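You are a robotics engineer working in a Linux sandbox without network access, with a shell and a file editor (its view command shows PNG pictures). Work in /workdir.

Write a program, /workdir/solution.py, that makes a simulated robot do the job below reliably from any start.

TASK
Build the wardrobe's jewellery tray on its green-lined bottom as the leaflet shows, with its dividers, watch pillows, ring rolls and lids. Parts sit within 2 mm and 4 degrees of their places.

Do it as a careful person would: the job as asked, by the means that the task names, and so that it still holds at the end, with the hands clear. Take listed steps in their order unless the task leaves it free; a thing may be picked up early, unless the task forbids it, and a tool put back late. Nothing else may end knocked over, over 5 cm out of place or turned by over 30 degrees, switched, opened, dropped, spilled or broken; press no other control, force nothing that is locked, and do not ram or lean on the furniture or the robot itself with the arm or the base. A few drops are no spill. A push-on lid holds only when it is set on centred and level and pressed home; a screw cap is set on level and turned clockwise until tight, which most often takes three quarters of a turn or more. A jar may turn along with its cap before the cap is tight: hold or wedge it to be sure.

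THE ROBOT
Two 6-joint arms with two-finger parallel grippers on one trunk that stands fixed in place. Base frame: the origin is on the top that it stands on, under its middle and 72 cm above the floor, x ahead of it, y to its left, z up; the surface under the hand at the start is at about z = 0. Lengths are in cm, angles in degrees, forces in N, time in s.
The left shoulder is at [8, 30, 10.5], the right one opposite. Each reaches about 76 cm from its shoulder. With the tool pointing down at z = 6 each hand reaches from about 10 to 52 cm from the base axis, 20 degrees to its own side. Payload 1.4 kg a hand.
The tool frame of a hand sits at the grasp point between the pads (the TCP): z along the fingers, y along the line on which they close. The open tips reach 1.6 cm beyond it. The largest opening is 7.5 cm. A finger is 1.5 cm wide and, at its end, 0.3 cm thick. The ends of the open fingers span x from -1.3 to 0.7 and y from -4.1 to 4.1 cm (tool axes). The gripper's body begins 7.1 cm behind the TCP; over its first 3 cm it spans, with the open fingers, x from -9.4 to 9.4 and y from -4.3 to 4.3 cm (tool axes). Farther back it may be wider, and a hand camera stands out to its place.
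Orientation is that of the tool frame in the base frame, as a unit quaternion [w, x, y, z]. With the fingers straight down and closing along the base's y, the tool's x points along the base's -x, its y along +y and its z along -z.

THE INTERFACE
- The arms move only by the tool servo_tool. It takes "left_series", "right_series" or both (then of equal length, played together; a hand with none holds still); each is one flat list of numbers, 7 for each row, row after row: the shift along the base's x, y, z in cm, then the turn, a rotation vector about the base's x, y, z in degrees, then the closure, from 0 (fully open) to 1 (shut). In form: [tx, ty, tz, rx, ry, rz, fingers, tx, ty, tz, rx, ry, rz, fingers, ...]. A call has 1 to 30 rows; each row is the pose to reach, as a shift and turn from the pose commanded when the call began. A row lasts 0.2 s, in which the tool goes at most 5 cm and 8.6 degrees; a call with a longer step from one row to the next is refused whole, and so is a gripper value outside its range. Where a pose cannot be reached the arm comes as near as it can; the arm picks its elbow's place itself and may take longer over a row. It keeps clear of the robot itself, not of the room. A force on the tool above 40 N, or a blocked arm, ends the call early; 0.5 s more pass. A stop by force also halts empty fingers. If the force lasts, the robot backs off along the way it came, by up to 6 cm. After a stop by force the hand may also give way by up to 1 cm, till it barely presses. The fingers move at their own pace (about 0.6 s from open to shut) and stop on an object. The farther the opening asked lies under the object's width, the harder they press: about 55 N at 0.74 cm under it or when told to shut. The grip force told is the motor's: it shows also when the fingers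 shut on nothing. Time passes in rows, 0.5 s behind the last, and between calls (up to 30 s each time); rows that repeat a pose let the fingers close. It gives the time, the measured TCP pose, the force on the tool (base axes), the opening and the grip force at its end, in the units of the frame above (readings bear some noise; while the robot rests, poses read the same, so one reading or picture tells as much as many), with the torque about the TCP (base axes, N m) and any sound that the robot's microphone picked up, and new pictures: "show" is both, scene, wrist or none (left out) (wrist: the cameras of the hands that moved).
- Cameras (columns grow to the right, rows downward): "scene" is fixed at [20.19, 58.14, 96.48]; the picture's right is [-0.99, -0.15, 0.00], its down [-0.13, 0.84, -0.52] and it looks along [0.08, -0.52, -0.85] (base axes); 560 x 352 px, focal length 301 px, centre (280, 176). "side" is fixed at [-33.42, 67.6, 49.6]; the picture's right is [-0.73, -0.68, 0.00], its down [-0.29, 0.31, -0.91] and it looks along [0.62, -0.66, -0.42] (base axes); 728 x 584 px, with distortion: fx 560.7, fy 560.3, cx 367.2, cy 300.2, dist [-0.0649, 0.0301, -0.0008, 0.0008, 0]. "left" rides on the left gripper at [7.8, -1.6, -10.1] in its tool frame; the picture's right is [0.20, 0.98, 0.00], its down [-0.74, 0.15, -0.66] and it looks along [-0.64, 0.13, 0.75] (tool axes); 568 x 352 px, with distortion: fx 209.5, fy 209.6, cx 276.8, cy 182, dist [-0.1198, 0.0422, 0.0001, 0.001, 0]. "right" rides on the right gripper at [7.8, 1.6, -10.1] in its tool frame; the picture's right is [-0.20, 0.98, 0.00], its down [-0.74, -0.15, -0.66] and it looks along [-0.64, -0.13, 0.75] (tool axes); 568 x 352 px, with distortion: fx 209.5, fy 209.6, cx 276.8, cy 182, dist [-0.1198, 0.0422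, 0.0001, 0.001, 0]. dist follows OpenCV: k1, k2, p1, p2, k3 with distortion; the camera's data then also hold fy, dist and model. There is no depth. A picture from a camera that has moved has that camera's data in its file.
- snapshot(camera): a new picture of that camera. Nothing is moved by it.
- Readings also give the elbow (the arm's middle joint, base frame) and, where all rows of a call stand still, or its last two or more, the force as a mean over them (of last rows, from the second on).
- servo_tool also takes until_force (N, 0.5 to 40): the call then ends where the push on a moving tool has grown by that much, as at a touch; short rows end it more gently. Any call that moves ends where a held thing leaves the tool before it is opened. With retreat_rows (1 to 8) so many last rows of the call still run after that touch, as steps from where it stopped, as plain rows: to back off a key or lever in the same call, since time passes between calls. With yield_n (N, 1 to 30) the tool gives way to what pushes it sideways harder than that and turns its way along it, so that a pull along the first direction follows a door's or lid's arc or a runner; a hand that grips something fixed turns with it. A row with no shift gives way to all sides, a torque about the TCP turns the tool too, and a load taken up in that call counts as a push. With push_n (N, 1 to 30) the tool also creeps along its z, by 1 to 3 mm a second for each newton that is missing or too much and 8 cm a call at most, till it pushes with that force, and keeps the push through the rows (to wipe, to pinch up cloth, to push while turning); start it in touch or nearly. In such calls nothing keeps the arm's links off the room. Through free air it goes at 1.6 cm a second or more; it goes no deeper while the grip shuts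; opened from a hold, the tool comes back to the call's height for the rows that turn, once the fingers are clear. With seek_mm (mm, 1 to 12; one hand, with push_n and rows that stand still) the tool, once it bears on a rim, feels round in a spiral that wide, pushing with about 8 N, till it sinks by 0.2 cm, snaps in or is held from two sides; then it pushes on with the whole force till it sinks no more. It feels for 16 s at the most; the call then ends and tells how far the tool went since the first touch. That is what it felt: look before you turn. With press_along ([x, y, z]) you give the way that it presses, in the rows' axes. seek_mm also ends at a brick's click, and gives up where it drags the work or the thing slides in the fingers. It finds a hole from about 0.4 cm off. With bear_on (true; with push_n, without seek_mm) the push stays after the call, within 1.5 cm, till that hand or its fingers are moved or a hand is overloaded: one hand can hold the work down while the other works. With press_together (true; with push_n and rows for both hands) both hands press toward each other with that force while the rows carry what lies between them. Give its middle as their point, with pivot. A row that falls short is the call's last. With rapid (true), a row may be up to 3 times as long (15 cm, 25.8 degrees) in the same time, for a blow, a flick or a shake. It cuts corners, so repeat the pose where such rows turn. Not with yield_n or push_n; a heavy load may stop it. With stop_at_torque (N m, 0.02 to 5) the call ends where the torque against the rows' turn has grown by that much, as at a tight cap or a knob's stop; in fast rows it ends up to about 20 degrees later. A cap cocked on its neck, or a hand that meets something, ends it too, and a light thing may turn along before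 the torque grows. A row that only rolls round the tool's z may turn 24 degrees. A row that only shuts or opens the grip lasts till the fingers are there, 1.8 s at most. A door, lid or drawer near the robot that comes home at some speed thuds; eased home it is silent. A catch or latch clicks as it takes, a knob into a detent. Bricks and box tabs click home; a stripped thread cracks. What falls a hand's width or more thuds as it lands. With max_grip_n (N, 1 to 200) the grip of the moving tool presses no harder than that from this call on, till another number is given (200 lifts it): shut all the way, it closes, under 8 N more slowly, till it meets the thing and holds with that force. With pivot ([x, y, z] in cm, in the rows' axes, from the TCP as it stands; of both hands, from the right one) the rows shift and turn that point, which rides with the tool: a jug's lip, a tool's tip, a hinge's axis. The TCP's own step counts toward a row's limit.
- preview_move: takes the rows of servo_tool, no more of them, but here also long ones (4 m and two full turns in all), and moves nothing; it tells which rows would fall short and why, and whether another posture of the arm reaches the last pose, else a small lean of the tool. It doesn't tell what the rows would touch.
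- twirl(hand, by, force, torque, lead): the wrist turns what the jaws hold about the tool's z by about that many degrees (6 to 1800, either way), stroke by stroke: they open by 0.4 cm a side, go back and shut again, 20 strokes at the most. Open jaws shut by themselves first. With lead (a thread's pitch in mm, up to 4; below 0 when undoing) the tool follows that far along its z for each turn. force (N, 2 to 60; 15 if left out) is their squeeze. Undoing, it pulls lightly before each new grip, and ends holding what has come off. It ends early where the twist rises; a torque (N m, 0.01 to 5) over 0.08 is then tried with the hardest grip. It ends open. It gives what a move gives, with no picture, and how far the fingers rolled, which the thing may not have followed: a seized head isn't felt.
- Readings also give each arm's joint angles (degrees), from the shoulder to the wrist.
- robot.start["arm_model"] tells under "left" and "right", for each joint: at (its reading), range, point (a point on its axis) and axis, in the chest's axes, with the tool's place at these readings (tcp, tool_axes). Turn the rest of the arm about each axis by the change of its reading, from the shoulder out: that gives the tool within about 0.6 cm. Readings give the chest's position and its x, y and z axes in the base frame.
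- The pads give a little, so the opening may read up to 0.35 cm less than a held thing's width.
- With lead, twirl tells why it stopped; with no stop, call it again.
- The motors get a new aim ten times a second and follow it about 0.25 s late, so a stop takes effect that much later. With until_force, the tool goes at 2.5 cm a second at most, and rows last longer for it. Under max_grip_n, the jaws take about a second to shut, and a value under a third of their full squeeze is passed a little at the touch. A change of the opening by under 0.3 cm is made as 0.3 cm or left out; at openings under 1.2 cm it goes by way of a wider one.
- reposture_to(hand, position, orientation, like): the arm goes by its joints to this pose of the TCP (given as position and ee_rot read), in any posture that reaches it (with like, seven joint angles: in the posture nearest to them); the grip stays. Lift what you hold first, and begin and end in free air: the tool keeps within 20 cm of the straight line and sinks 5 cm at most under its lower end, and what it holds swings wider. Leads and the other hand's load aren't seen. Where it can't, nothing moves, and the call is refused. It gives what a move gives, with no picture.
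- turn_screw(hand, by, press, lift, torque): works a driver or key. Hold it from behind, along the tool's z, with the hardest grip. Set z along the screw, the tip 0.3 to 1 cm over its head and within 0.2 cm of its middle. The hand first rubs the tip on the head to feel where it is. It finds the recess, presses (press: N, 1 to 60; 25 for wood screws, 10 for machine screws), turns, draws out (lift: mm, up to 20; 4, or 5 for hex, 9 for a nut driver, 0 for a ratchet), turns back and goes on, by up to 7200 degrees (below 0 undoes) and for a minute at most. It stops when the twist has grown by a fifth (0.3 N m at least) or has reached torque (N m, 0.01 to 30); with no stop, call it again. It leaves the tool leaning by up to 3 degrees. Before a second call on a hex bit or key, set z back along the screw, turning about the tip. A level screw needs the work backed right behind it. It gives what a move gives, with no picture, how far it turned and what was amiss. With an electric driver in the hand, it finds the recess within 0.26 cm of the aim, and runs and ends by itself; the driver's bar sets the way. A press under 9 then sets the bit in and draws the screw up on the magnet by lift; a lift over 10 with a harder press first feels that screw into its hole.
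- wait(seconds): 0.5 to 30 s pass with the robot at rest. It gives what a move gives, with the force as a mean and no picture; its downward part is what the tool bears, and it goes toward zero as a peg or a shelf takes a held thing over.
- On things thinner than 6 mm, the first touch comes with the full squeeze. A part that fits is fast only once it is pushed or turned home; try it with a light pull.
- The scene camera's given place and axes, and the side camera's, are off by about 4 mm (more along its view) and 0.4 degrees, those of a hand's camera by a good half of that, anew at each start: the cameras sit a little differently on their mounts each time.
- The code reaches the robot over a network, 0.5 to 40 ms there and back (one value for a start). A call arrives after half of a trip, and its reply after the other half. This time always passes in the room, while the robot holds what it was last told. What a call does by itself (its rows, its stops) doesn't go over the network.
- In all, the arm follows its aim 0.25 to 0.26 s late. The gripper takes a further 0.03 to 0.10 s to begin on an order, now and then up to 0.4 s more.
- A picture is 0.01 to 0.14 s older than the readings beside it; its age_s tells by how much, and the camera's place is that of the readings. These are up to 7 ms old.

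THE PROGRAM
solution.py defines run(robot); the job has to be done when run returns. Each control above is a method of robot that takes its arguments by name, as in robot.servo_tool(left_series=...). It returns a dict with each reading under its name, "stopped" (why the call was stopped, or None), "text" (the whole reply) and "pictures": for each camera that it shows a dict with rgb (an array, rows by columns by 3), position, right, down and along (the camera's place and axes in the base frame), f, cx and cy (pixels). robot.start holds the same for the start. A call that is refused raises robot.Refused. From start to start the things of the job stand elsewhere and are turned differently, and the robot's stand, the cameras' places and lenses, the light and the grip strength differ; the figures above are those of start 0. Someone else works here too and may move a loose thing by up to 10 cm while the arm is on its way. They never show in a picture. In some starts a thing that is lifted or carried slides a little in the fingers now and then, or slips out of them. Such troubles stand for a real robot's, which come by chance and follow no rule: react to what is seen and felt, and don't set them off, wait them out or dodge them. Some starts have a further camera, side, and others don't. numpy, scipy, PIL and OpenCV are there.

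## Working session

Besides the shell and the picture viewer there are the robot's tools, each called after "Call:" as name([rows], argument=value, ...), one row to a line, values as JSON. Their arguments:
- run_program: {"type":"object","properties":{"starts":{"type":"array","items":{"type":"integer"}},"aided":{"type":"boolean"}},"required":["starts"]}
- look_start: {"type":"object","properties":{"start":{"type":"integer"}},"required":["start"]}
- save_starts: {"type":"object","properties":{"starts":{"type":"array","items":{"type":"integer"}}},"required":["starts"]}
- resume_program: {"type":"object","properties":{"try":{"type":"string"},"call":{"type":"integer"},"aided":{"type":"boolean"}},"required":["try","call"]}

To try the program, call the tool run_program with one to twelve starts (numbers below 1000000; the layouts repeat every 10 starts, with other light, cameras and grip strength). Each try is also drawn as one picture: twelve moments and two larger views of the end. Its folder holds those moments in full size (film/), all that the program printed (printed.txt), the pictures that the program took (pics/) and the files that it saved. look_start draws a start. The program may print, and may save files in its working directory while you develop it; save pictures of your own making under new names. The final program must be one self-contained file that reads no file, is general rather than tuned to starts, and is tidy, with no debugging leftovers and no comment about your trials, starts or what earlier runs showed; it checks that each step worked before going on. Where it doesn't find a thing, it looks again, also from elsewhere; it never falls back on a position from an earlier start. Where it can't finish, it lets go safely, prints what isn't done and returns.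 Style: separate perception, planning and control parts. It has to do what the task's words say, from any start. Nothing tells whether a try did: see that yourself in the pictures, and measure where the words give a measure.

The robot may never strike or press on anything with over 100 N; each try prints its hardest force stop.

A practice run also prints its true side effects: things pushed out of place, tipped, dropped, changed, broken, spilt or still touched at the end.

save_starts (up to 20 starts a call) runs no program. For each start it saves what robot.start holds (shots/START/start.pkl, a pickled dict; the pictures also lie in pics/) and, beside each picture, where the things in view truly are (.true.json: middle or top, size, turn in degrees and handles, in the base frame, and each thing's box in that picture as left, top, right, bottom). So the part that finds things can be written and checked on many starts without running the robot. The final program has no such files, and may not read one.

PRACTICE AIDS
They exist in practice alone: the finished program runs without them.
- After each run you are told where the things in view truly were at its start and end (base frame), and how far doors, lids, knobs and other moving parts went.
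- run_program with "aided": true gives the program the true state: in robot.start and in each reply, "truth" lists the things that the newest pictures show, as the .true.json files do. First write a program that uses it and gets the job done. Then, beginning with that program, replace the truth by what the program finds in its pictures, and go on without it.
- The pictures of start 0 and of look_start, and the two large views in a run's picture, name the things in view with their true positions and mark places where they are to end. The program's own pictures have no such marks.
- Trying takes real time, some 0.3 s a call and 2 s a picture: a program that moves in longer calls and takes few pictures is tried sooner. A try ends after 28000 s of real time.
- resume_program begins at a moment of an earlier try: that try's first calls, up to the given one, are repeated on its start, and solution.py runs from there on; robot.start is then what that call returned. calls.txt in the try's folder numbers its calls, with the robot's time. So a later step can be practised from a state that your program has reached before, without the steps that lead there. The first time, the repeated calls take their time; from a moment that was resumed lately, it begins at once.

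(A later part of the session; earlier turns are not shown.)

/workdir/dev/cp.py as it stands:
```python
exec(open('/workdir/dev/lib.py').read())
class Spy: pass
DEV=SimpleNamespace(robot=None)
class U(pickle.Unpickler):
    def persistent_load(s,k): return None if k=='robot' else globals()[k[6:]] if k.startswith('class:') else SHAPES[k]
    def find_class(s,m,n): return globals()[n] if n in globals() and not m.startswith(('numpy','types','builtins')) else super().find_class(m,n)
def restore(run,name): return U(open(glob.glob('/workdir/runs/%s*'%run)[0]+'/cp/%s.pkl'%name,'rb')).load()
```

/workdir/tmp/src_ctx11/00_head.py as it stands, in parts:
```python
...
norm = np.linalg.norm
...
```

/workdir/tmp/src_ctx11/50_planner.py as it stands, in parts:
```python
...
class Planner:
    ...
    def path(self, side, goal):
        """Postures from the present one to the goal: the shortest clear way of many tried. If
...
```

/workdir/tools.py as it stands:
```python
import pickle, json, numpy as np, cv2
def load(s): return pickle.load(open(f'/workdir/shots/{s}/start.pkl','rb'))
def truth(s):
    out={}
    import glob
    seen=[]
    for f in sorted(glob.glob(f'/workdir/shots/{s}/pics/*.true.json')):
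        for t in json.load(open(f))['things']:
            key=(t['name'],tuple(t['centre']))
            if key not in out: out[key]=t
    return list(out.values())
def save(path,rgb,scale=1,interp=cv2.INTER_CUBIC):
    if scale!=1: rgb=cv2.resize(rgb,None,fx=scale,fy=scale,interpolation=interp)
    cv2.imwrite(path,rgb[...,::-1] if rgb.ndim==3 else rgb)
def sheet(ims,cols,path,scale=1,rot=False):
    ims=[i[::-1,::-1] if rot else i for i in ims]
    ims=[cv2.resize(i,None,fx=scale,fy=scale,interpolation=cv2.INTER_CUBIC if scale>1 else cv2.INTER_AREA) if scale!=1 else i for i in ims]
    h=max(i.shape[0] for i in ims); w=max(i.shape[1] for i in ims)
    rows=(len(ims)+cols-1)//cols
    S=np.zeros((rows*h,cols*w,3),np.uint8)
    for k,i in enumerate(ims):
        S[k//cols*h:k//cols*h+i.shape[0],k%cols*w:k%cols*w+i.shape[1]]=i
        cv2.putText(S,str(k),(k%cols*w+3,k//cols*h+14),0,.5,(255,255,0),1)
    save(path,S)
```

View /workdir/runs/036_start138/film.png

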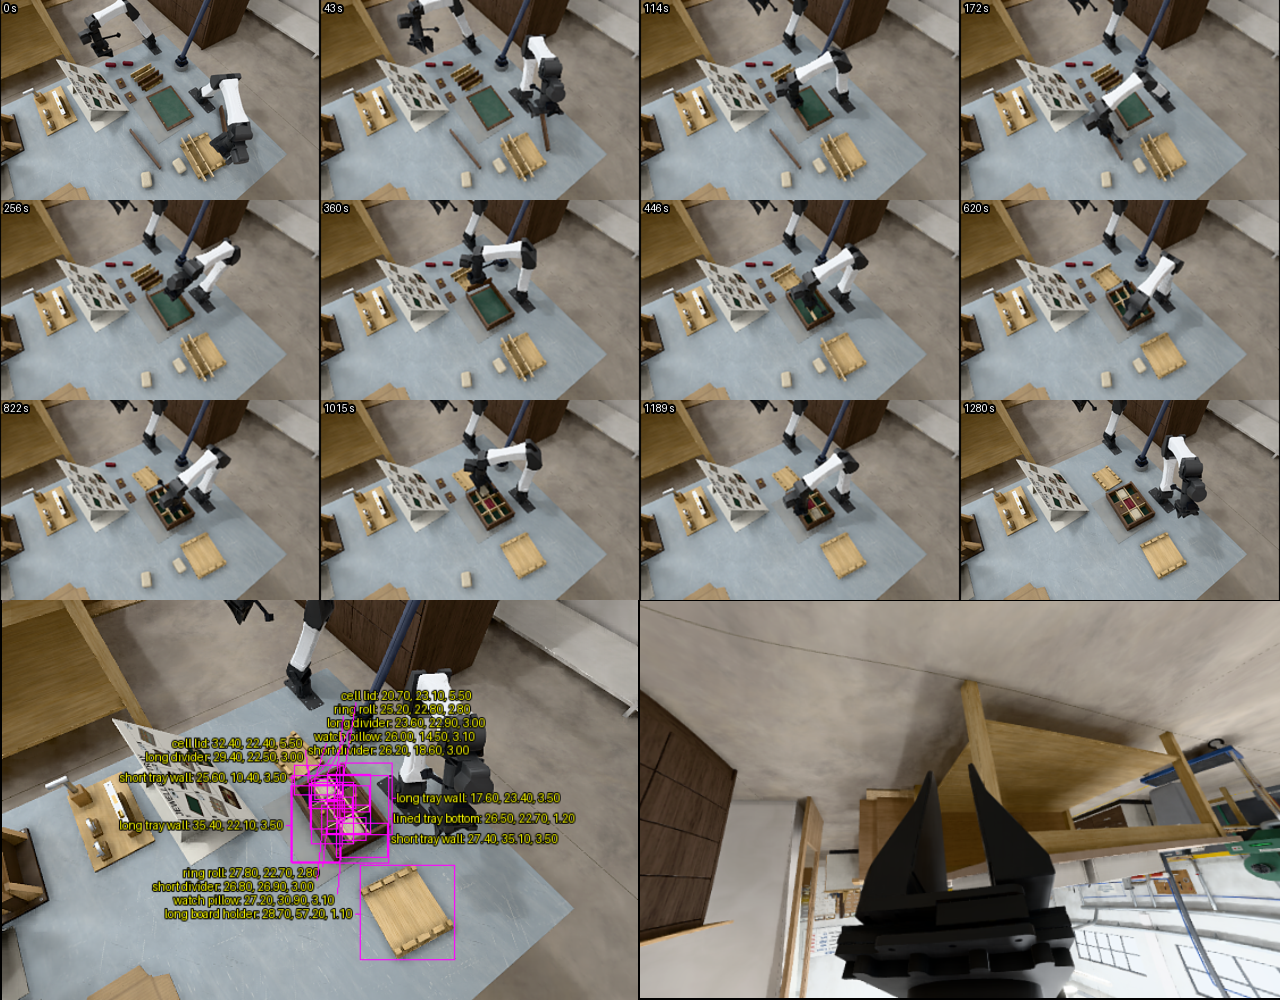

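```bash
cd /workdir; dev/lg.sh 036_start136 56 125 'lead' 220; grep -n "def turn_right" -B2 -A45 src/40_finder.py
```

```text
61|27 L lwa  201/0.98,7/0.93 moved 0.03 0.2 T(-0.4 0.0 0.0 t0) |
61|27 PLACED lwa 0.00 ok;
61|27 CHECKPOINT 551s
61|27 TAKE long wall left 4.37 63.61 0.68 pass t0 at -4.50 1.07 2.25
63|28 L lwa  148/0.98,43/0.97 moved 0.05 0.1 T(-0.3 0.1 -0.1 t90) |
63|28 evidence lwa 0.00 -11.66 -11.87 -0.22 
65|29 L lwa  179/0.96,76/0.94 moved 0.01 0.1 T(-0.3 0.1 -0.1 t90) |
65|29 evidence lwa 0.00 -16.28 -16.50 -0.22 
67|30 L lwa  181/0.98,61/0.98 moved 0.02 0.1 T(-0.3 0.1 -0.1 t90) |
67|30 evidence lwa 0.00 -20.64 -20.86 -0.22 
68|30 gripped 4.44
70|31 L lwa H 130/0.94,56/0.87 moved 0.02 0.1 T(-0.2 0.0 -0.2 t90) |
70|31 CHECKPOINT 572s
70|31 PASS 23.82 5.10 14.86 stand
74|32 L lwa H 127/0.74,57/0.83 moved 0.02 0.1 T(-0.5 0.0 0.1 t54) | sho0.6
76|33 R lwa H 90/0.87,4/0.80 moved 0.00 0.0 T(-0.5 0.0 -0.0 t54) |
76|33 evidence lwa 0.00 -23.40 -25.37 -1.97 
78|34 R lwa H 86/0.93,6/0.93 moved 0.00 0.0 T(-0.5 0.0 -0.0 t54) | sdi0.5
78|34 evidence lwa 0.00 -25.94 -28.90 -2.96 
80|35 R lwa H 148/0.88,6/0.72 moved 0.05 0.2 T(-0.4 0.0 -0.0 t54) |
80|35 evidence lwa 0.00 -26.82 -28.88 -2.06 
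82|36 R lwa H 119/0.96,2/0.52 moved 0.02 0.0 T(-0.4 0.0 -0.0 t54) |
82|36 evidence lwa 0.00 -27.62 -28.33 -0.70 
84|37 R lwa H 122/0.95,2/0.40 moved 0.01 0.0 T(-0.4 0.0 -0.0 t54) |
84|37 evidence lwa 0.00 -28.45 -28.79 -0.34 TURNED
85|37 CHECKPOINT 626s
86|37 PASS 31.83 -6.96 13.73 stand
90|38 L lwa H 35/0.85,9/0.70 moved 0.09 0.0 T(-0.3 -0.0 -0.1 t166) |
92|39 R lwa H 97/0.79,3/0.98 moved 0.06 0.1 T(-0.3 0.0 -0.0 t166) | sho0.6
92|39 evidence lwa 0.00 -30.27 -26.86 3.41 
94|40 R lwa H 92/0.80,3/1.00 moved 0.01 0.0 T(-0.3 0.1 -0.0 t166) | sho0.6
94|40 evidence lwa 0.00 -32.10 -39.29 -7.19 TURNED
95|40 CHECKPOINT 677s
96|40 PASS 18.19 -1.62 24.00 stand
100|41 L lwa H 120/0.70,58/0.73 moved 0.03 0.1 T(-0.5 0.1 -0.0 t57) |
102|42 R lwa H 78/0.96,1/0.97 moved 0.01 0.0 T(-0.5 0.1 0.0 t57) |
102|42 evidence lwa 0.00 -34.65 -43.51 -8.86 
104|43 R lwa H 90/0.95,3/0.93 moved 0.02 0.0 T(-0.5 0.1 -0.0 t57) |
104|43 evidence lwa 0.00 -37.12 -46.83 -9.71 
106|44 R lwa H 108/0.92,3/0.51 moved 0.01 0.0 T(-0.4 0.2 -0.0 t57) |
106|44 evidence lwa 0.00 -38.36 -45.13 -6.77 
108|45 R lwa H 86/0.88,1/0.48 moved 0.00 0.0 T(-0.4 0.2 -0.0 t57) |
108|45 evidence lwa 0.00 -39.12 -42.97 -3.85 
109|45 gripped 1.15
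112|46 R lwa H 57/0.94,1/0.69 moved 0.08 0.0 T(-0.4 0.2 0.0 t57) |
112|46 CHECKPOINT 749s
114|46 STAND 23.74 5.94 0.00 -3.67
116|47 R lwa H 64/0.85,4/0.97 moved 0.02 0.1 T(-0.4 0.1 0.0 t0) |
118|48 R lwa H 49/0.74,4/0.98 moved 0.02 0.0 T(-0.4 0.0 0.0 t1) | sho0.3
122|49 R lwa  101/0.75,6/0.99 moved 0.11 0.1 T(-0.4 0.0 0.1 t0) | sho0.6
122|49 evidence lwa 0.00 -41.28 -47.03 -5.75 
122|49 CHECKPOINT 784s
122|49 TAKE long wall left 23.82 5.85 2.25 fit t0 at -6.40 0.00 4.00
125|50 L lwa  115/0.78,9/0.89 moved 0.02 0.1 T(-0.4 0.1 0.1 t0) |
125|50 evidence lwa 0.00 -44.54 -52.83 -8.28 
320-                    found[search] = self.locate(search)
321-
322:    def turn_right(self, body, views):
323-        """Turns a board's model to the way round that its marks have shown so far; it takes more
324-        to believe it upside down. Tells whether that is another way than before."""
325-        ways, others = ways_round(body.shape), [b for b in self.tracker.resting if b is not body]
326-        body.evidence += [sum(mark_evidence(body, body.pose @ way, view, others) for view in views)
327-                          for way in ways]
328-        flip = 4 if is_upright(body.pose) else .1
329-        best = (body.evidence - (0, .1, flip, flip)).argmax()
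330-        body.value, body.evidence = body.value @ ways[best], body.evidence[np.arange(4) ^ best]
331-        return best > 0
332-
333-    def glance(self, views):
334-        """Finds the table and the leaflet on it."""
335-        self.table, self.bare_table = find_table(views)
336-        if (T := find_leaflet(views, self.table)) is not None:
337-            self.tracker.put(next(b for b in self.tracker.stock if b.kind == LEAFLET), T, np.zeros(6))
338-
339-    def first_look(self, views):
340-        """Finds some landmarks roughly, only to set the cameras right by them."""
341-        self.glance(views)
342-        self.find(views, self.LANDMARKS, [AT_REST], rough=True)
343-        self.tracker.review(views)
344-        for body in self.tracker.bodies:
345-            self.tracker.lose(body)
346-        self.glance(views)
347-
348-    def sift(self, views, least):
349-        """Fits everything to the views, and loses the things of whose edges less than a share
350-        shows. Tells whether there were any. A cushion's edges do not show in its cell."""
351-        tracker, support = self.tracker, self.tracker.review(views)
352-        for body in tracker.resting:
353-            seen = pooled([support[b] for b in support if body in (b, b.parent)])
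354-            share = .3 if body.kind in HOLDERS else least
355-            missing = max(seen.expected * (share - seen.share),
356-                          seen.expected_along * (share - .15 - seen.share_along))
357-            if missing > 4 and (body.kind not in CUSHIONS or tracker.seat_of(body) is None):
358-                tracker.lose(body)
359-        return len(tracker.bodies) < len(support)
360-
361-    def take_stock(self, views, hows):
362-        """Looks for all things that are lost, and again for those that then fit badly. At first,
363-        boards are sooner believed to stand in a slot or a seat."""
364-        unsure = self.tracker.lost(*BOARDS)
365-        for least, seated in ((.6, BOARDS), (.5, ()), (.4, ())):
366-            if self.tracker.lost(*self.LANDMARKS):
367-                self.find(views, (BOTTOM, *HOLDERS), [AT_REST])
```

```bash
cd /workdir; ls runs/036_start134 runs/036_start134/pics | head -40; ls tmp | head -80; ls shots
```

```text
runs/036_start134:
calls.txt
cp
film
film.png
log.txt
pics
printed.txt
solution.py
truths.pkl
v

runs/036_start134/pics:
000_left.json
000_left.png
000_right.json
000_right.png
000_scene.json
000_scene.png
000_side.json
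000_side.png
007_scene.json
007_scene.png
008_side.json
008_side.png
011_left.json
011_left.png
013_left.json
013_left.png
016_left.json
016_left.png
018_left.json
018_left.png
022_right.json
022_right.png
025_right.json
025_right.png
027_right.json
027_right.png
031_left.json
D.pkl
a.png
a50.png
a51.png
a52.png
a53.png
a54.png
a55.png
a56.png
a57.png
a58.png
a59.png
b.png
ba.pkl
cams10.pkl
colours.npy
e.py
e1.py
e2.py
e3.py
e4.py
e5.py
f1.txt
f2.txt
hits.pkl
l.txt
lab
lay0.png
lay1.png
lay10.png
lay100.png
lay101.png
lay102.png
lay103.png
lay104.png
lay105.png
lay106.png
lay107.png
lay108.png
lay109.png
lay11.png
lay110.png
lay111.png
lay112.png
lay113.png
lay114.png
lay115.png
lay116.png
lay117.png
lay118.png
lay119.png
lay12.png
lay120.png
lay121.png
lay122.png
lay123.png
lay124.png
lay125.png
lay126.png
lay127.png
lay128.png
lay129.png
lay13.png
lay130.png
lay131.png
lay132.png
lay133.png
lay134.png
lay135.png
lay136.png
lay137.png
lay138.png
lay139.png
lay14.png
lay140.png
lay141.png
lay142.png
lay143.png
lay144.png
lay145.png
0
1
10
11
12
13
14
15
16
17
18
19
2
3
4
5
50
52
54
55
56
6
7
8
9
```

```bash
cd /workdir; cat dev/t71.py | head -30; cat runs/036_start134/pics/011_left.json | head -40; cat > tmp/leaf.py <<'EOF'
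import sys,glob,json,pickle,numpy as np,cv2
sys.path.insert(0,'/workdir')
from tools import truth
out=[]
for s in range(130,140):
    d=f'/workdir/runs/036_start{s}'
    T=[t for _,_,_,tr in pickle.load(open(d+'/truths.pkl','rb')) for t in tr if t['name']=='leaflet']
    if not T: print(s,'none'); continue
    t=T[0]; c=np.array(t['centre']); a=np.radians(t['yaw'])
    R=np.array([[np.cos(a),-np.sin(a),0],[np.sin(a),np.cos(a),0],[0,0,1]])
    u,v=np.meshgrid(np.linspace(-21,21,630),np.linspace(1,0,460))
    P=np.stack([u,-11.75+19.75*v,23.6*v],-1)@R.T+c*(1,1,0)
    best=None
    for f in sorted(glob.glob(d+'/pics/*.json')):
        j=json.load(open(f)); pos=np.array(j['position']); A=np.array([j['right'],j['down'],j['along']])
        Q=(P[::46,::63]-pos)@A.T
        if (Q[...,2]<2).any(): continue
        n=R@np.array([0,-23.6,19.75])/30.8
        if (pos-c)@n<5: continue
        x=Q[...,0]/Q[...,2]*j['f']+j['cx']; y=Q[...,1]/Q[...,2]*j['f']+j['cy']
        inside=((x>0)&(x<2*j['cx'])&(y>0)&(y<2*j['cy'])).mean()
        score=inside**4*j['f']**2*((pos-c)@n)/np.linalg.norm(pos-c)**3
        if best is None or score>best[0]: best=(score,f,j)
    _,f,j=best; pos=np.array(j['position']); A=np.array([j['right'],j['down'],j['along']]); Q=(P-pos)@A.T
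    x,y=Q[...,0]/Q[...,2],Q[...,1]/Q[...,2]; k=j.get('dist') or [0,0]; r=x*x+y*y; g=1+k[0]*r+k[1]*r*r
    im=cv2.remap(cv2.imread(f[:-4]+'png'),(x*g*j['f']+j['cx']).astype('f4'),(y*g*j['f']+j['cy']).astype('f4'),cv2.INTER_CUBIC)
    cv2.putText(im,str(s),(5,25),0,.8,(0,0,255),2); out.append(cv2.resize(im,(504,368),interpolation=cv2.INTER_AREA))
while len(out)%4: out.append(out[0]*0)
cv2.imwrite('/workdir/tmp/a.png',np.vstack([np.hstack(out[i:i+4]) for i in range(0,len(out),4)]))
EOF
python tmp/leaf.py
```

```text
# replay a search: python dev/t71.py RUN NAME
exec(open('/workdir/dev/cp.py').read())
for name in sys.argv[2:]:
    f,raws,truth=restore(sys.argv[1],name); tr=f.tracker; now=tr.stance(); views=[]
    for camera,picture,stance in raws:
        tr.assume(stance); views.append(tr.view(camera,picture))
    tr.assume(now); t0=time.time()
    f.sift(views,.5); lost=tr.lost(*KIT,*HOLDERS)
    f.take_stock(views,[AT_REST,TUMBLED])
    print(name,'%.0fs'%(time.time()-t0))
    for b in lost:
        c=[t for t in truth if NAMES.get(t['name'])==b.kind]
        print('  ',b.kind,b.known,b.middle,'tilt %.0f'%np.degrees(np.arccos(b.pose[2,2])),b.evidence,[(t['centre'],t['tilt']) for t in c])
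{"position": [17.53, 54.34, 32.04], "right": [-0.3983, -0.8221, -0.4069], "down": [-0.9064, 0.2847, 0.3121], "along": [-0.1407, 0.4933, -0.8585], "f": 209.5, "cx": 276.8, "cy": 182.0, "fy": 209.6, "dist": [-0.1198, 0.0422, 0.0001, 0.001, 0], "model": "radial", "age_s": 0.045}
```

View /workdir/tmp/a.png

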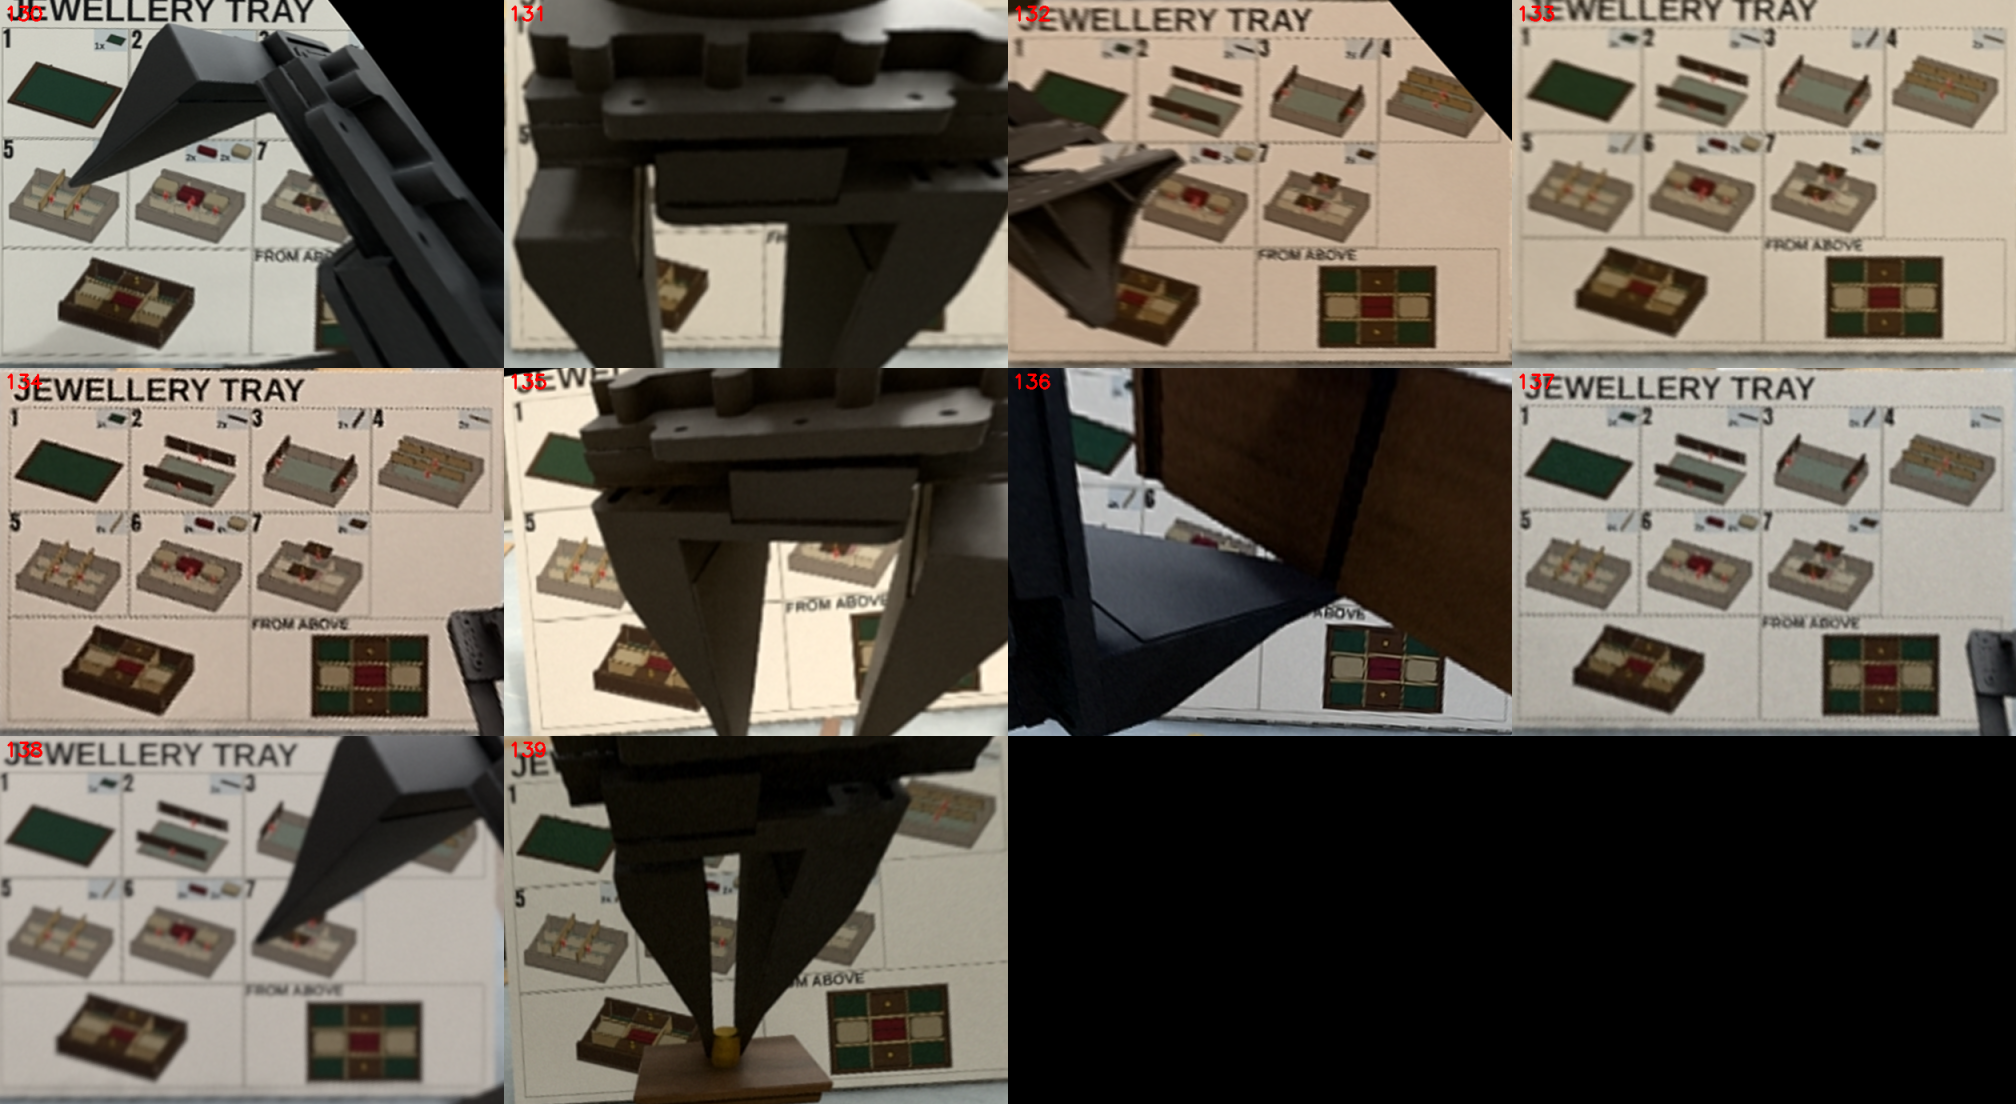

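```bash
cd /workdir; cp -r src tmp/src_ctx12; cat src/20_arm_model.py src/30_pictures.py
```

```text
# ======================================================================================
# Models: the arms
# ======================================================================================

class Chain:
    """Nominal kinematics of an arm: a turret, three pitch joints, a wrist yaw and a roll."""

    def __init__(self, start, side):
        model, joints = start['arm_model'][side], [0, 1, 3, 4, 5, 6]
        mirror = -np.sign(model['axis'][0][Z])
        sense, zero = np.array([mirror, 1, 1, 1, mirror, mirror]), np.array([0, 0, 0, 0, 90, 0])
        at = zero + sense * (np.array(model['at'])[joints] - zero)
        self.limits = np.sort(zero + sense * (np.array(model['range'])[joints].T - zero), 0).T
        chest = np.array(start['chest position'])
        points = np.array(model['point'])[joints] + chest
        self.base = points[0] * (1, 1, 0)
        turret = flat(*self.base, -at[0])
        _, shoulder, elbow, wrist, yaw_joint, _ = apply(inv(turret), points)
        along = rot((0, at[1:4].sum(), 0))[:, Z]
        self.shoulder = shoulder * (1, 0, 1)
        self.upper = norm(elbow - shoulder)
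        self.fore = rot((0, -at[1:3].sum(), 0)) @ (elbow - wrist) * (-1, 0, -1)
        self.neck = (yaw_joint - wrist) @ along
        centre = apply(turret, wrist + self.neck * along)
        self.tool = np.array(model['tool_axes']) @ (model['tcp'] + chest - centre)

    def links(self, q):
        """The frames of the six joints and of the tool, for one posture or many."""
        q = np.moveaxis(np.asarray(q, float), -1, 0)
        steps = (pose(self.base) @ turn(Z, -q[0]), pose(self.shoulder) @ turn(Y, q[1]),
                 shift(z=self.upper) @ turn(Y, q[2]), pose(self.fore) @ turn(Y, q[3]),
                 shift(z=self.neck) @ turn(X, 90 - q[4]), turn(Z, -q[5]), pose(self.tool))
        return list(itertools.accumulate(steps, np.matmul))

    def forward(self, q):
        return self.links(q)[-1]

    def inverse(self, T):
        """The elbow-up joint angles for tool poses; NaN where they are out of reach."""
        wrist = T[..., :3, 3] - T[..., :3, :3] @ self.tool - self.base
        azimuth = np.degrees(np.arctan2(wrist[..., Y], wrist[..., X]))
        R = turn(Z, -azimuth) @ T
        pitch = np.arctan2(R[..., 0, 2], R[..., 2, 2]) % (2 * np.pi)
        out = np.hypot(wrist[..., X], wrist[..., Y]) - self.shoulder[X] - self.neck * np.sin(pitch)
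        up = wrist[..., Z] - self.shoulder[Z] - self.neck * np.cos(pitch)
        a, b = self.upper, norm(self.fore)
        with np.errstate(invalid='ignore'):
            bend = np.arccos((out ** 2 + up ** 2 - a * a - b * b) / (2 * a * b))
        lift = np.arctan2(out, up) - np.arctan2(b * np.sin(bend), a + b * np.cos(bend))
        elbow = bend - np.arctan2(self.fore[X], self.fore[Z])
        yaw = np.arccos(np.clip(-R[..., 1, 2], -1, 1))
        roll = -np.arctan2(R[..., 1, 0], R[..., 1, 1])
        angles = (-np.radians(azimuth), lift, elbow, pitch - lift - elbow, yaw, roll)
        return np.degrees(np.stack(angles, -1))

    def margin(self, q):
        """How far postures are from a joint limit, from a straight elbow, or from having the
        wrist over the base."""
        room = np.minimum(q - self.limits[:, 0], self.limits[:, 1] - q).min(-1)
        out = self.links(q * (0, 1, 1, 1, 1, 1))[4][..., X, 3] - self.base[X]
        return np.nan_to_num(np.min([room, (q[..., 2] - 28) / 2, 3 * (out - 9)], 0), nan=-90)

    def balls(self, q):
        """Centres of the balls of LINK_BALLS, for one posture or many."""
        frames = np.stack(self.links(q), -3)[..., LINK_BALLS[:, 0].astype(int), :3, :]
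        return (frames[..., :3] @ LINK_BALLS[:, 1:4, None])[..., 0] + frames[..., 3]


def row_of_balls(link, start, end, radius, count):
    return np.c_[np.full(count, link), np.linspace(start, end, count), np.full(count, radius)]


# Balls that enclose an arm behind its fingers: link, centre in that link's frame, radius.
LINK_BALLS = np.vstack([
    row_of_balls(0, (0, 0, 2.5), (1, 0, 9), 5.3, 3),
    row_of_balls(1, (0, 0, 4), (0, 0, 20), 4.2, 5),
    row_of_balls(2, (0, 0, 0), (-5, 0, 3), 5.5, 2),
    row_of_balls(2, (-6, 0, 7), (-6, 0, 21), 3.8, 5),
    row_of_balls(3, (0, 0, 0), (0, 0, 7), 5, 3),
    row_of_balls(4, (-6, 0, 0), (0, 0, 3), 4.6, 2),
    row_of_balls(6, (-6.5, -2.2, -10), (-6.5, 2.2, -10), 3.4, 2),
    row_of_balls(6, (-2.5, -2.2, -10), (-2.5, 2.2, -10), 3.4, 2),
    row_of_balls(6, (1.5, 0, -12), (5, 0, -12), 2.2, 2),
    row_of_balls(6, (8, 0, -11), (8, 0, -11), 3.4, 1),
])
BALL_RADII = LINK_BALLS[:, 4]
FOOT = box((-6, 7.5), 22.5, (-9, 5.7), UNKNOWN)      # the room kept free round an arm's base
MAST_BALLS = np.vstack([(0, 0, 2, 6), row_of_balls(0, (0, 0, 7), (-12, 0, 48), 4, 10)[:, 1:]])

# Cuts through a finger in the tool frame: z, least x, greatest x, thickness.
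FINGER_CUTS = ((1.55, -.8, .6, .22), (-2, -3.3, .9, .6), (-5.5, -5, 1.2, 2.4),
               (-7.3, -5.5, 1.2, 2.4))
FINGERTIP = FINGER_CUTS[0][0]
FULL_OPENING = 7.5
RAISED = np.array([0, -22, 98, 72, 90, 0.])     # a posture with the hand high and drawn in


def finger_points(opening):
    """Points on the outline of both fingers, in the tool frame."""
    points = []
    for a, b in zip(FINGER_CUTS, FINGER_CUTS[1:-1]):
        for z, low, high, thickness in np.linspace(a, b, 4, endpoint=False):
            outer = opening / 2 + thickness
            across = np.linspace(low, high, 2 + int((high - low) / .8))
            points.append(grid(across, (-outer, outer), (z,)))
    return np.vstack(points)


def gripper_shape(side, opening, grow=.25):
    """What the gripper hides from a camera, drawn slightly too large."""
    mirror = 1 if side == 'left' else -1
    solids = [Solid([(x, sign * (opening / 2 + y), z + grow) for z, low, high, thickness in cuts
                     for x in (low - grow, high + grow) for y in (-.6 * grow, thickness + grow)],
                    UNKNOWN)
              for sign in (-1, 1) for cuts in zip(FINGER_CUTS, FINGER_CUTS[1:])]
    rack = mirror * (opening / 2 + np.array([-3.8, 2]))
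    solids.append(Solid(grid((-1.5, .7), rack, (-8, -6.1)), UNKNOWN))
    solids.append(Solid(grid((-9, .1), (-5.8 * mirror, 5.4 * mirror), (-14, -6.9)), UNKNOWN))
    return Shape(solids)


def read_pose(reply, side):
    w, x, y, z = reply[side + '_ee_rot']
    return pose(reply[side + '_position'], Rotation.from_quat((x, y, z, w)).as_matrix())


# ======================================================================================
# Perception: pictures
# ======================================================================================

# Colours as shares of the bare table's: brightness L, warmth R - B and tint R + B - 2 G. Each
# row: material; mean and spread of L; for warmth and for tint, value at L = 0, slope and spread.
COLOURS = (
    (TABLE, .9, .25, .03, -.02, .05, 0, 0, .016),
    (WALNUT, .41, .2, .222, .05, .055, -.012, .127, .022),
    (WALNUT, .09, .05, .02, 1.6, .035, -.01, -.1, .022),        # in the shade
    (GREEN, .5, .13, -.036, 0, .035, -.09, -.25, .04),
    (GREEN, .13, .13, .05, -.05, .045, -.11, -.15, .035),       # in the shade
    (PINE, .7, .3, .28, .183, .06, -.071, .015, .025),
    (PINE, 1.15, .13, -.04, .42, .06, -.045, 0, .025),          # in the light
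    (RED, .39, .16, .255, .353, .07, .325, .434, .08),
    (RED, .12, .06, .06, 1.7, .05, .12, 1.3, .06),              # in the shade
    (CREAM, .96, .3, .105, .157, .032, -.032, -.005, .016),
    (BRASS, .6, .35, .377, .359, .08, -.053, -.204, .04),
    (UNKNOWN, .18, .13, .035, 0, .035, 0, .02, .018),           # mostly the gripper's black
)

# What each material may be taken for, as pine is for cream where the light falls on it.
LOOKS = np.eye(UNKNOWN + 1, dtype=np.float32)
LOOKS[[BRASS, CREAM], PINE] = LOOKS[PINE, BRASS] = 1


def material_odds(light, warmth, tint):
    odds = np.zeros(light.shape + (UNKNOWN + 1,), np.float32)
    for material, l0, ls, w0, w1, ws, t0, t1, ts in COLOURS:
        misfit = ((light - l0) / ls) ** 2 + ((warmth - w0 - w1 * light) / ws) ** 2 \
            + ((tint - t0 - t1 * light) / ts) ** 2
        odds[..., material] += np.exp(-.5 * misfit) / (ls * ws * ts)
    return (odds / (odds.sum(2, keepdims=True) + 5)).astype(np.float16)


def sample(image, uv):
    """The image's channels at pixel positions of shape (rows, columns, 2)."""
    parts = [cv2.remap(np.ascontiguousarray(image[..., i:i + 4], np.float32), uv.astype(np.float32),
                       None, cv2.INTER_LINEAR, borderMode=cv2.BORDER_REPLICATE)
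             for i in range(0, image.shape[2], 4)]
    return np.dstack(parts)


def camera_pose(picture):
    u, _, v = np.linalg.svd(np.array([picture['right'], picture['down'], picture['along']]).T)
    return pose(picture['position'], u @ v)


class View:
    """A picture with its lens, its pose and, for each pixel, the odds of each material."""

    def __init__(self, picture, whites):
        self.rgb = picture['rgb']
        self.size = np.array(self.rgb.shape[1::-1])
        self.pose = camera_pose(picture)
        self.focal = np.array([picture['f'], picture.get('fy', picture['f'])], float)
        self.centre = np.array([picture['cx'], picture['cy']]) - .5
        self.distortion = np.array(picture.get('dist', np.zeros(5)), float)
        smooth = cv2.GaussianBlur(self.rgb.astype(np.float32), (0, 0), .6)
        red, green, blue = cv2.split(smooth / self.table_colour(smooth, whites))
        light, warmth = (red + green + blue) / 3, red - blue
        self.light, self.warmth = light.astype(np.float16), warmth.astype(np.float16)
        self.materials = material_odds(light, warmth, red + blue - 2 * green)

    def table_colour(self, image, whites):
        """The bare table's colour: the bluest common grey where the table should be. Its hue
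        is pooled with that in the camera's earlier pictures, to which it is added."""
        uv, depth = self.project(grid(np.arange(3, 55, 1.), np.arange(-55, 55, 1.), (0,)))
        u, v = uv[self.inside(uv) & (depth > 1)].astype(int).T
        seen = image[v, u]
        hue = seen / (seen.mean(1, keepdims=True) + 1)
        grey = (seen.mean(1) > 100) & (np.abs(hue - 1) < .11).all(1)
        if grey.sum() > 60:
            warmth = hue[grey, 0] - hue[grey, 2]
            whites.append(np.median(seen[grey][warmth < np.percentile(warmth, 20) + .04], 0))
        known = np.array(whites or [(180, 180, 180)], np.float32)
        return np.median(known / known.mean(1, keepdims=True), 0) * known[-1].mean()

    def project(self, points):
        local = (points - self.pose[:3, 3]) @ self.pose[:3, :3]
        x, y = np.moveaxis(np.clip(local[..., :2] / np.maximum(local[..., 2:], 1e-3), -3, 3), -1, 0)
        k1, k2, p1, p2, k3 = self.distortion
        r = x * x + y * y
        gain = 1 + r * (k1 + r * (k2 + r * k3))
        bent = np.stack([x * gain + 2 * p1 * x * y + p2 * (r + 2 * x * x),
                         y * gain + 2 * p2 * x * y + p1 * (r + 2 * y * y)], -1)
        return bent * self.focal + self.centre, local[..., 2]

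    def rays(self, uv):
        """The rays through pixels, each as long as one unit of depth."""
        lens = np.array([[self.focal[0], 0, self.centre[0]], [0, self.focal[1], self.centre[1]],
                         [0, 0, 1]])
        xy = cv2.undistortPointsIter(np.ascontiguousarray(uv, float).reshape(-1, 1, 2), lens,
                                     self.distortion, None, None, (3, 20, 1e-7)).reshape(-1, 2)
        return np.c_[xy, np.ones(len(xy))] @ self.pose[:3, :3].T

    def slopes(self, edges):
        """How far edge points move across their edges, in pixels, for a cm along each base axis."""
        return np.stack([((self.project(edges.point + d)[0] - edges.uv) * edges.across).sum(1)
                         for d in 1e-3 * np.eye(3)], 1) / 1e-3

    def inside(self, uv, border=1):
        return ((uv > border) & (uv < self.size - 1 - border)).all(-1)

    def pixels(self, stride):
        """The middles of the squares of a grid over the picture."""
        v, u = np.mgrid[:self.size[1]:stride, :self.size[0]:stride]
        return np.dstack([u, v]) + (stride - 1) / 2

    def hide(self, scene, stride=6):
        """Marks the pixels that the things of a scene cover, and some around them."""
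        uv = self.pixels(stride)
        covered = cast(self.pose[:3, 3], self.rays(uv), scene)[2].reshape(uv.shape[:2]) >= 0
        self.clear = ~ndimage.binary_dilation(covered).repeat(stride, 0).repeat(stride, 1)

    def shows(self, points):
        """Whether points are in the picture and not hidden."""
        uv, depth = self.project(points)
        u, v = np.moveaxis(np.clip(uv, 0, self.size - 1).astype(int), -1, 0)
        return self.inside(uv) & (depth > 2) & self.clear[v, u]


# What a camera may see: placed shapes, and balls (x, y, z, radius) that only hide things.
Scene = namedtuple('Scene', 'things balls')


def alone(shape, T):
    return Scene([(shape, T)], np.zeros((0, 4)))


def cast(origin, rays, scene):
    """What rays meet first: depth, index of the thing, material and normal."""
    count = len(rays)
    depth, normal = np.full(count, 1e4), np.zeros((count, 3))
    thing, material = np.full(count, -1), np.full(count, -1)
    for index, (shape, T) in enumerate(scene.things):
        start, local = apply(inv(T), origin), rays @ T[:3, :3] + 1e-9
        a, b = (shape.low - start) / local, (shape.high - start) / local
        enter, leave = np.minimum(a, b).max(1), np.maximum(a, b).min(1)
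        near = np.flatnonzero((enter < leave) & (leave > 0) & (enter < depth))
        for solid in shape.solids if len(near) else ():
            slope = local[near] @ solid.planes[:, :3].T + 1e-12
            reach = -(solid.planes[:, :3] @ start + solid.planes[:, 3]) / slope
            entries = np.where(slope < 0, reach, -1e9)
            enter, leave = entries.max(1), np.where(slope > 0, reach, 1e9).min(1)
            met = (enter < leave) & (enter > 0) & (enter < depth[near])
            hit = near[met]
            depth[hit], thing[hit], material[hit] = enter[met], index, solid.material
            normal[hit] = 0 if solid.smooth else \
                solid.planes[entries[met].argmax(1), :3] @ T[:3, :3].T
    centres, lengths = scene.balls[:, :3] - origin, (rays ** 2).sum(1)[:, None]
    closest = rays @ centres.T / lengths
    within = (centres ** 2).sum(1) - closest ** 2 * lengths < scene.balls[:, 3] ** 2
    hidden = (within & (closest > 0) & (closest < depth[:, None])).any(1)
    depth[hidden], thing[hidden], material[hidden] = 0, -1, UNKNOWN
    return depth, thing, material, normal


def outline(view, shape, T):
    """Rows of point, step and smoothness along a thing's edges and curved outlines."""
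    rows = [np.c_[shape.edges, np.zeros(len(shape.edges))]]
    for solid in shape.solids:
        seen = apply(inv(view.pose) @ T, solid.cloud) if solid.smooth else None
        if seen is not None and seen[:, Z].min() > 1:
            order = cv2.convexHull((seen[:, :2] / seen[:, 2:]).astype(np.float32),
                                   returnPoints=False)[:, 0]
            for a, b in zip(solid.cloud[order], solid.cloud[np.roll(order, -1)]):
                count = max(1, int(norm(b - a) / .3))
                step = (b - a) / count
                rows.append(np.c_[a + np.outer(np.arange(count) + .5, step),
                                  np.tile([*step, 1], (count, 1))])
    return np.vstack(rows)


def expected_edges(view, scene, count):
    """The edge points of the scene's first things that should show in a view."""
    rows = [np.zeros((0, 10))]
    for index, (shape, T) in enumerate(scene.things[:count]):
        edge = outline(view, shape, T)
        points = apply(T, edge[:, :3])
        uv, depth = view.project(points)
        step = 10 * (view.project(points + .1 * edge[:, 3:6] @ T[:3, :3].T)[0] - uv)
        length = norm(step, axis=1) + 1e-9
        thinned = np.diff(np.floor(np.cumsum(np.minimum(length / 3, 1))), prepend=0) > 0
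        keep = (depth > 2) & view.inside(uv, 4) & (length > .2) & thinned
        rows.append(np.c_[np.full(len(uv), index), points, uv, step[:, ::-1] * (-1, 1)
                          / length[:, None], depth, edge[:, 6]][keep])
    rows = np.vstack(rows)
    if not len(rows):
        return None
    owner, uv, across, depth = rows[:, 0].astype(int), rows[:, 4:6], rows[:, 6:8], rows[:, 8]
    probes = uv[:, None] + np.array([-2.2, -.3, .3, 2.2])[:, None] * across[:, None]
    met, thing, material, normal = [a.reshape(len(rows), 4, *a.shape[1:]) for a in
                                    cast(view.pose[:3, 3], view.rays(probes), scene)]
    slack = np.where(rows[:, 9] > 0, 1.2, .15 + .012 * depth)
    own = ((thing == owner[:, None]) & (np.abs(met - depth[:, None]) < slack[:, None]))[:, 1:3]
    alike = (np.diff(material) == 0) & (np.abs(np.diff(normal, axis=1)).sum(2) < .3)
    shows = own.any(1) & (met[:, 1:3].min(1) > depth - slack) & ~alike[:, 1] \
        & (material != UNKNOWN).all(1)
    lit = (normal[:, ::3, Z] > .7) & (thing[:, ::3] == owner[:, None])
    same = material[:, 0] == material[:, 3]
    worth = np.where(alike[:, 0] & alike[:, 2], 1, .15) * np.where(same & ~lit.any(1), .15, 1) \
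        * np.where(rows[:, 3] < .45, .15, 1)
    edges = dict(owner=owner, point=rows[:, 1:4], uv=uv, across=across, depth=depth, worth=worth,
                 material=material[:, ::3], brighter=same * np.diff(lit.astype(int))[:, 0])
    return SimpleNamespace(**{k: v[shows] for k, v in edges.items()}) if shows.any() else None


def edge_scores(view, edges, reach):
    """Looks across each expected edge in steps of half a pixel. Gives for each step how well
    the picture shows this edge there (0 to 1), and the exact offset at which it does."""
    half = int(2 * reach) + 4
    offsets = np.arange(-half, half + 1) / 2
    line = edges.uv[:, None] + offsets[:, None] * edges.across[:, None]
    along = (edges.across[:, ::-1] * (1, -1))[:, None]
    profile = sum(sample(view.rgb, line + d * along) for d in (-1, 0, 1)) / 3
    slope = norm(profile[:, 3:-1] - profile[:, 1:-3] + .7 * (profile[:, 4:] - profile[:, :-4]),
                 axis=2) / 2.4
    a, b, c = slope[:, 1:-3], slope[:, 2:-2], slope[:, 3:-1]
    odds, rows = sample(view.materials, line) @ LOOKS, np.arange(len(line))
    before, after = (np.where(this[:, None] >= 0, odds[rows, :, this], 1 - odds[rows, :, other])
                     for this, other in (edges.material.T, edges.material.T[::-1]))
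    light = profile.sum(2) + 1
    contrast = (light[:, 8:] - light[:, :-8]) / (light[:, 8:] + light[:, :-8])
    score = ((b >= a) & (b > c) & (b > 3.5)) * b / (b + 12) \
        * (.08 + before[:, :-8]) * (.08 + after[:, 8:]) \
        * np.where(contrast * edges.brighter[:, None] < 0, .15, 1)
    peak = np.clip(.25 * (a - c) / np.minimum(a - 2 * b + c, -1e-6), -.5, .5)
    exact = offsets[4:-4] + peak + .39 * contrast       # blur moves edges to their dark side
    return np.minimum(1, score / .3), exact
```

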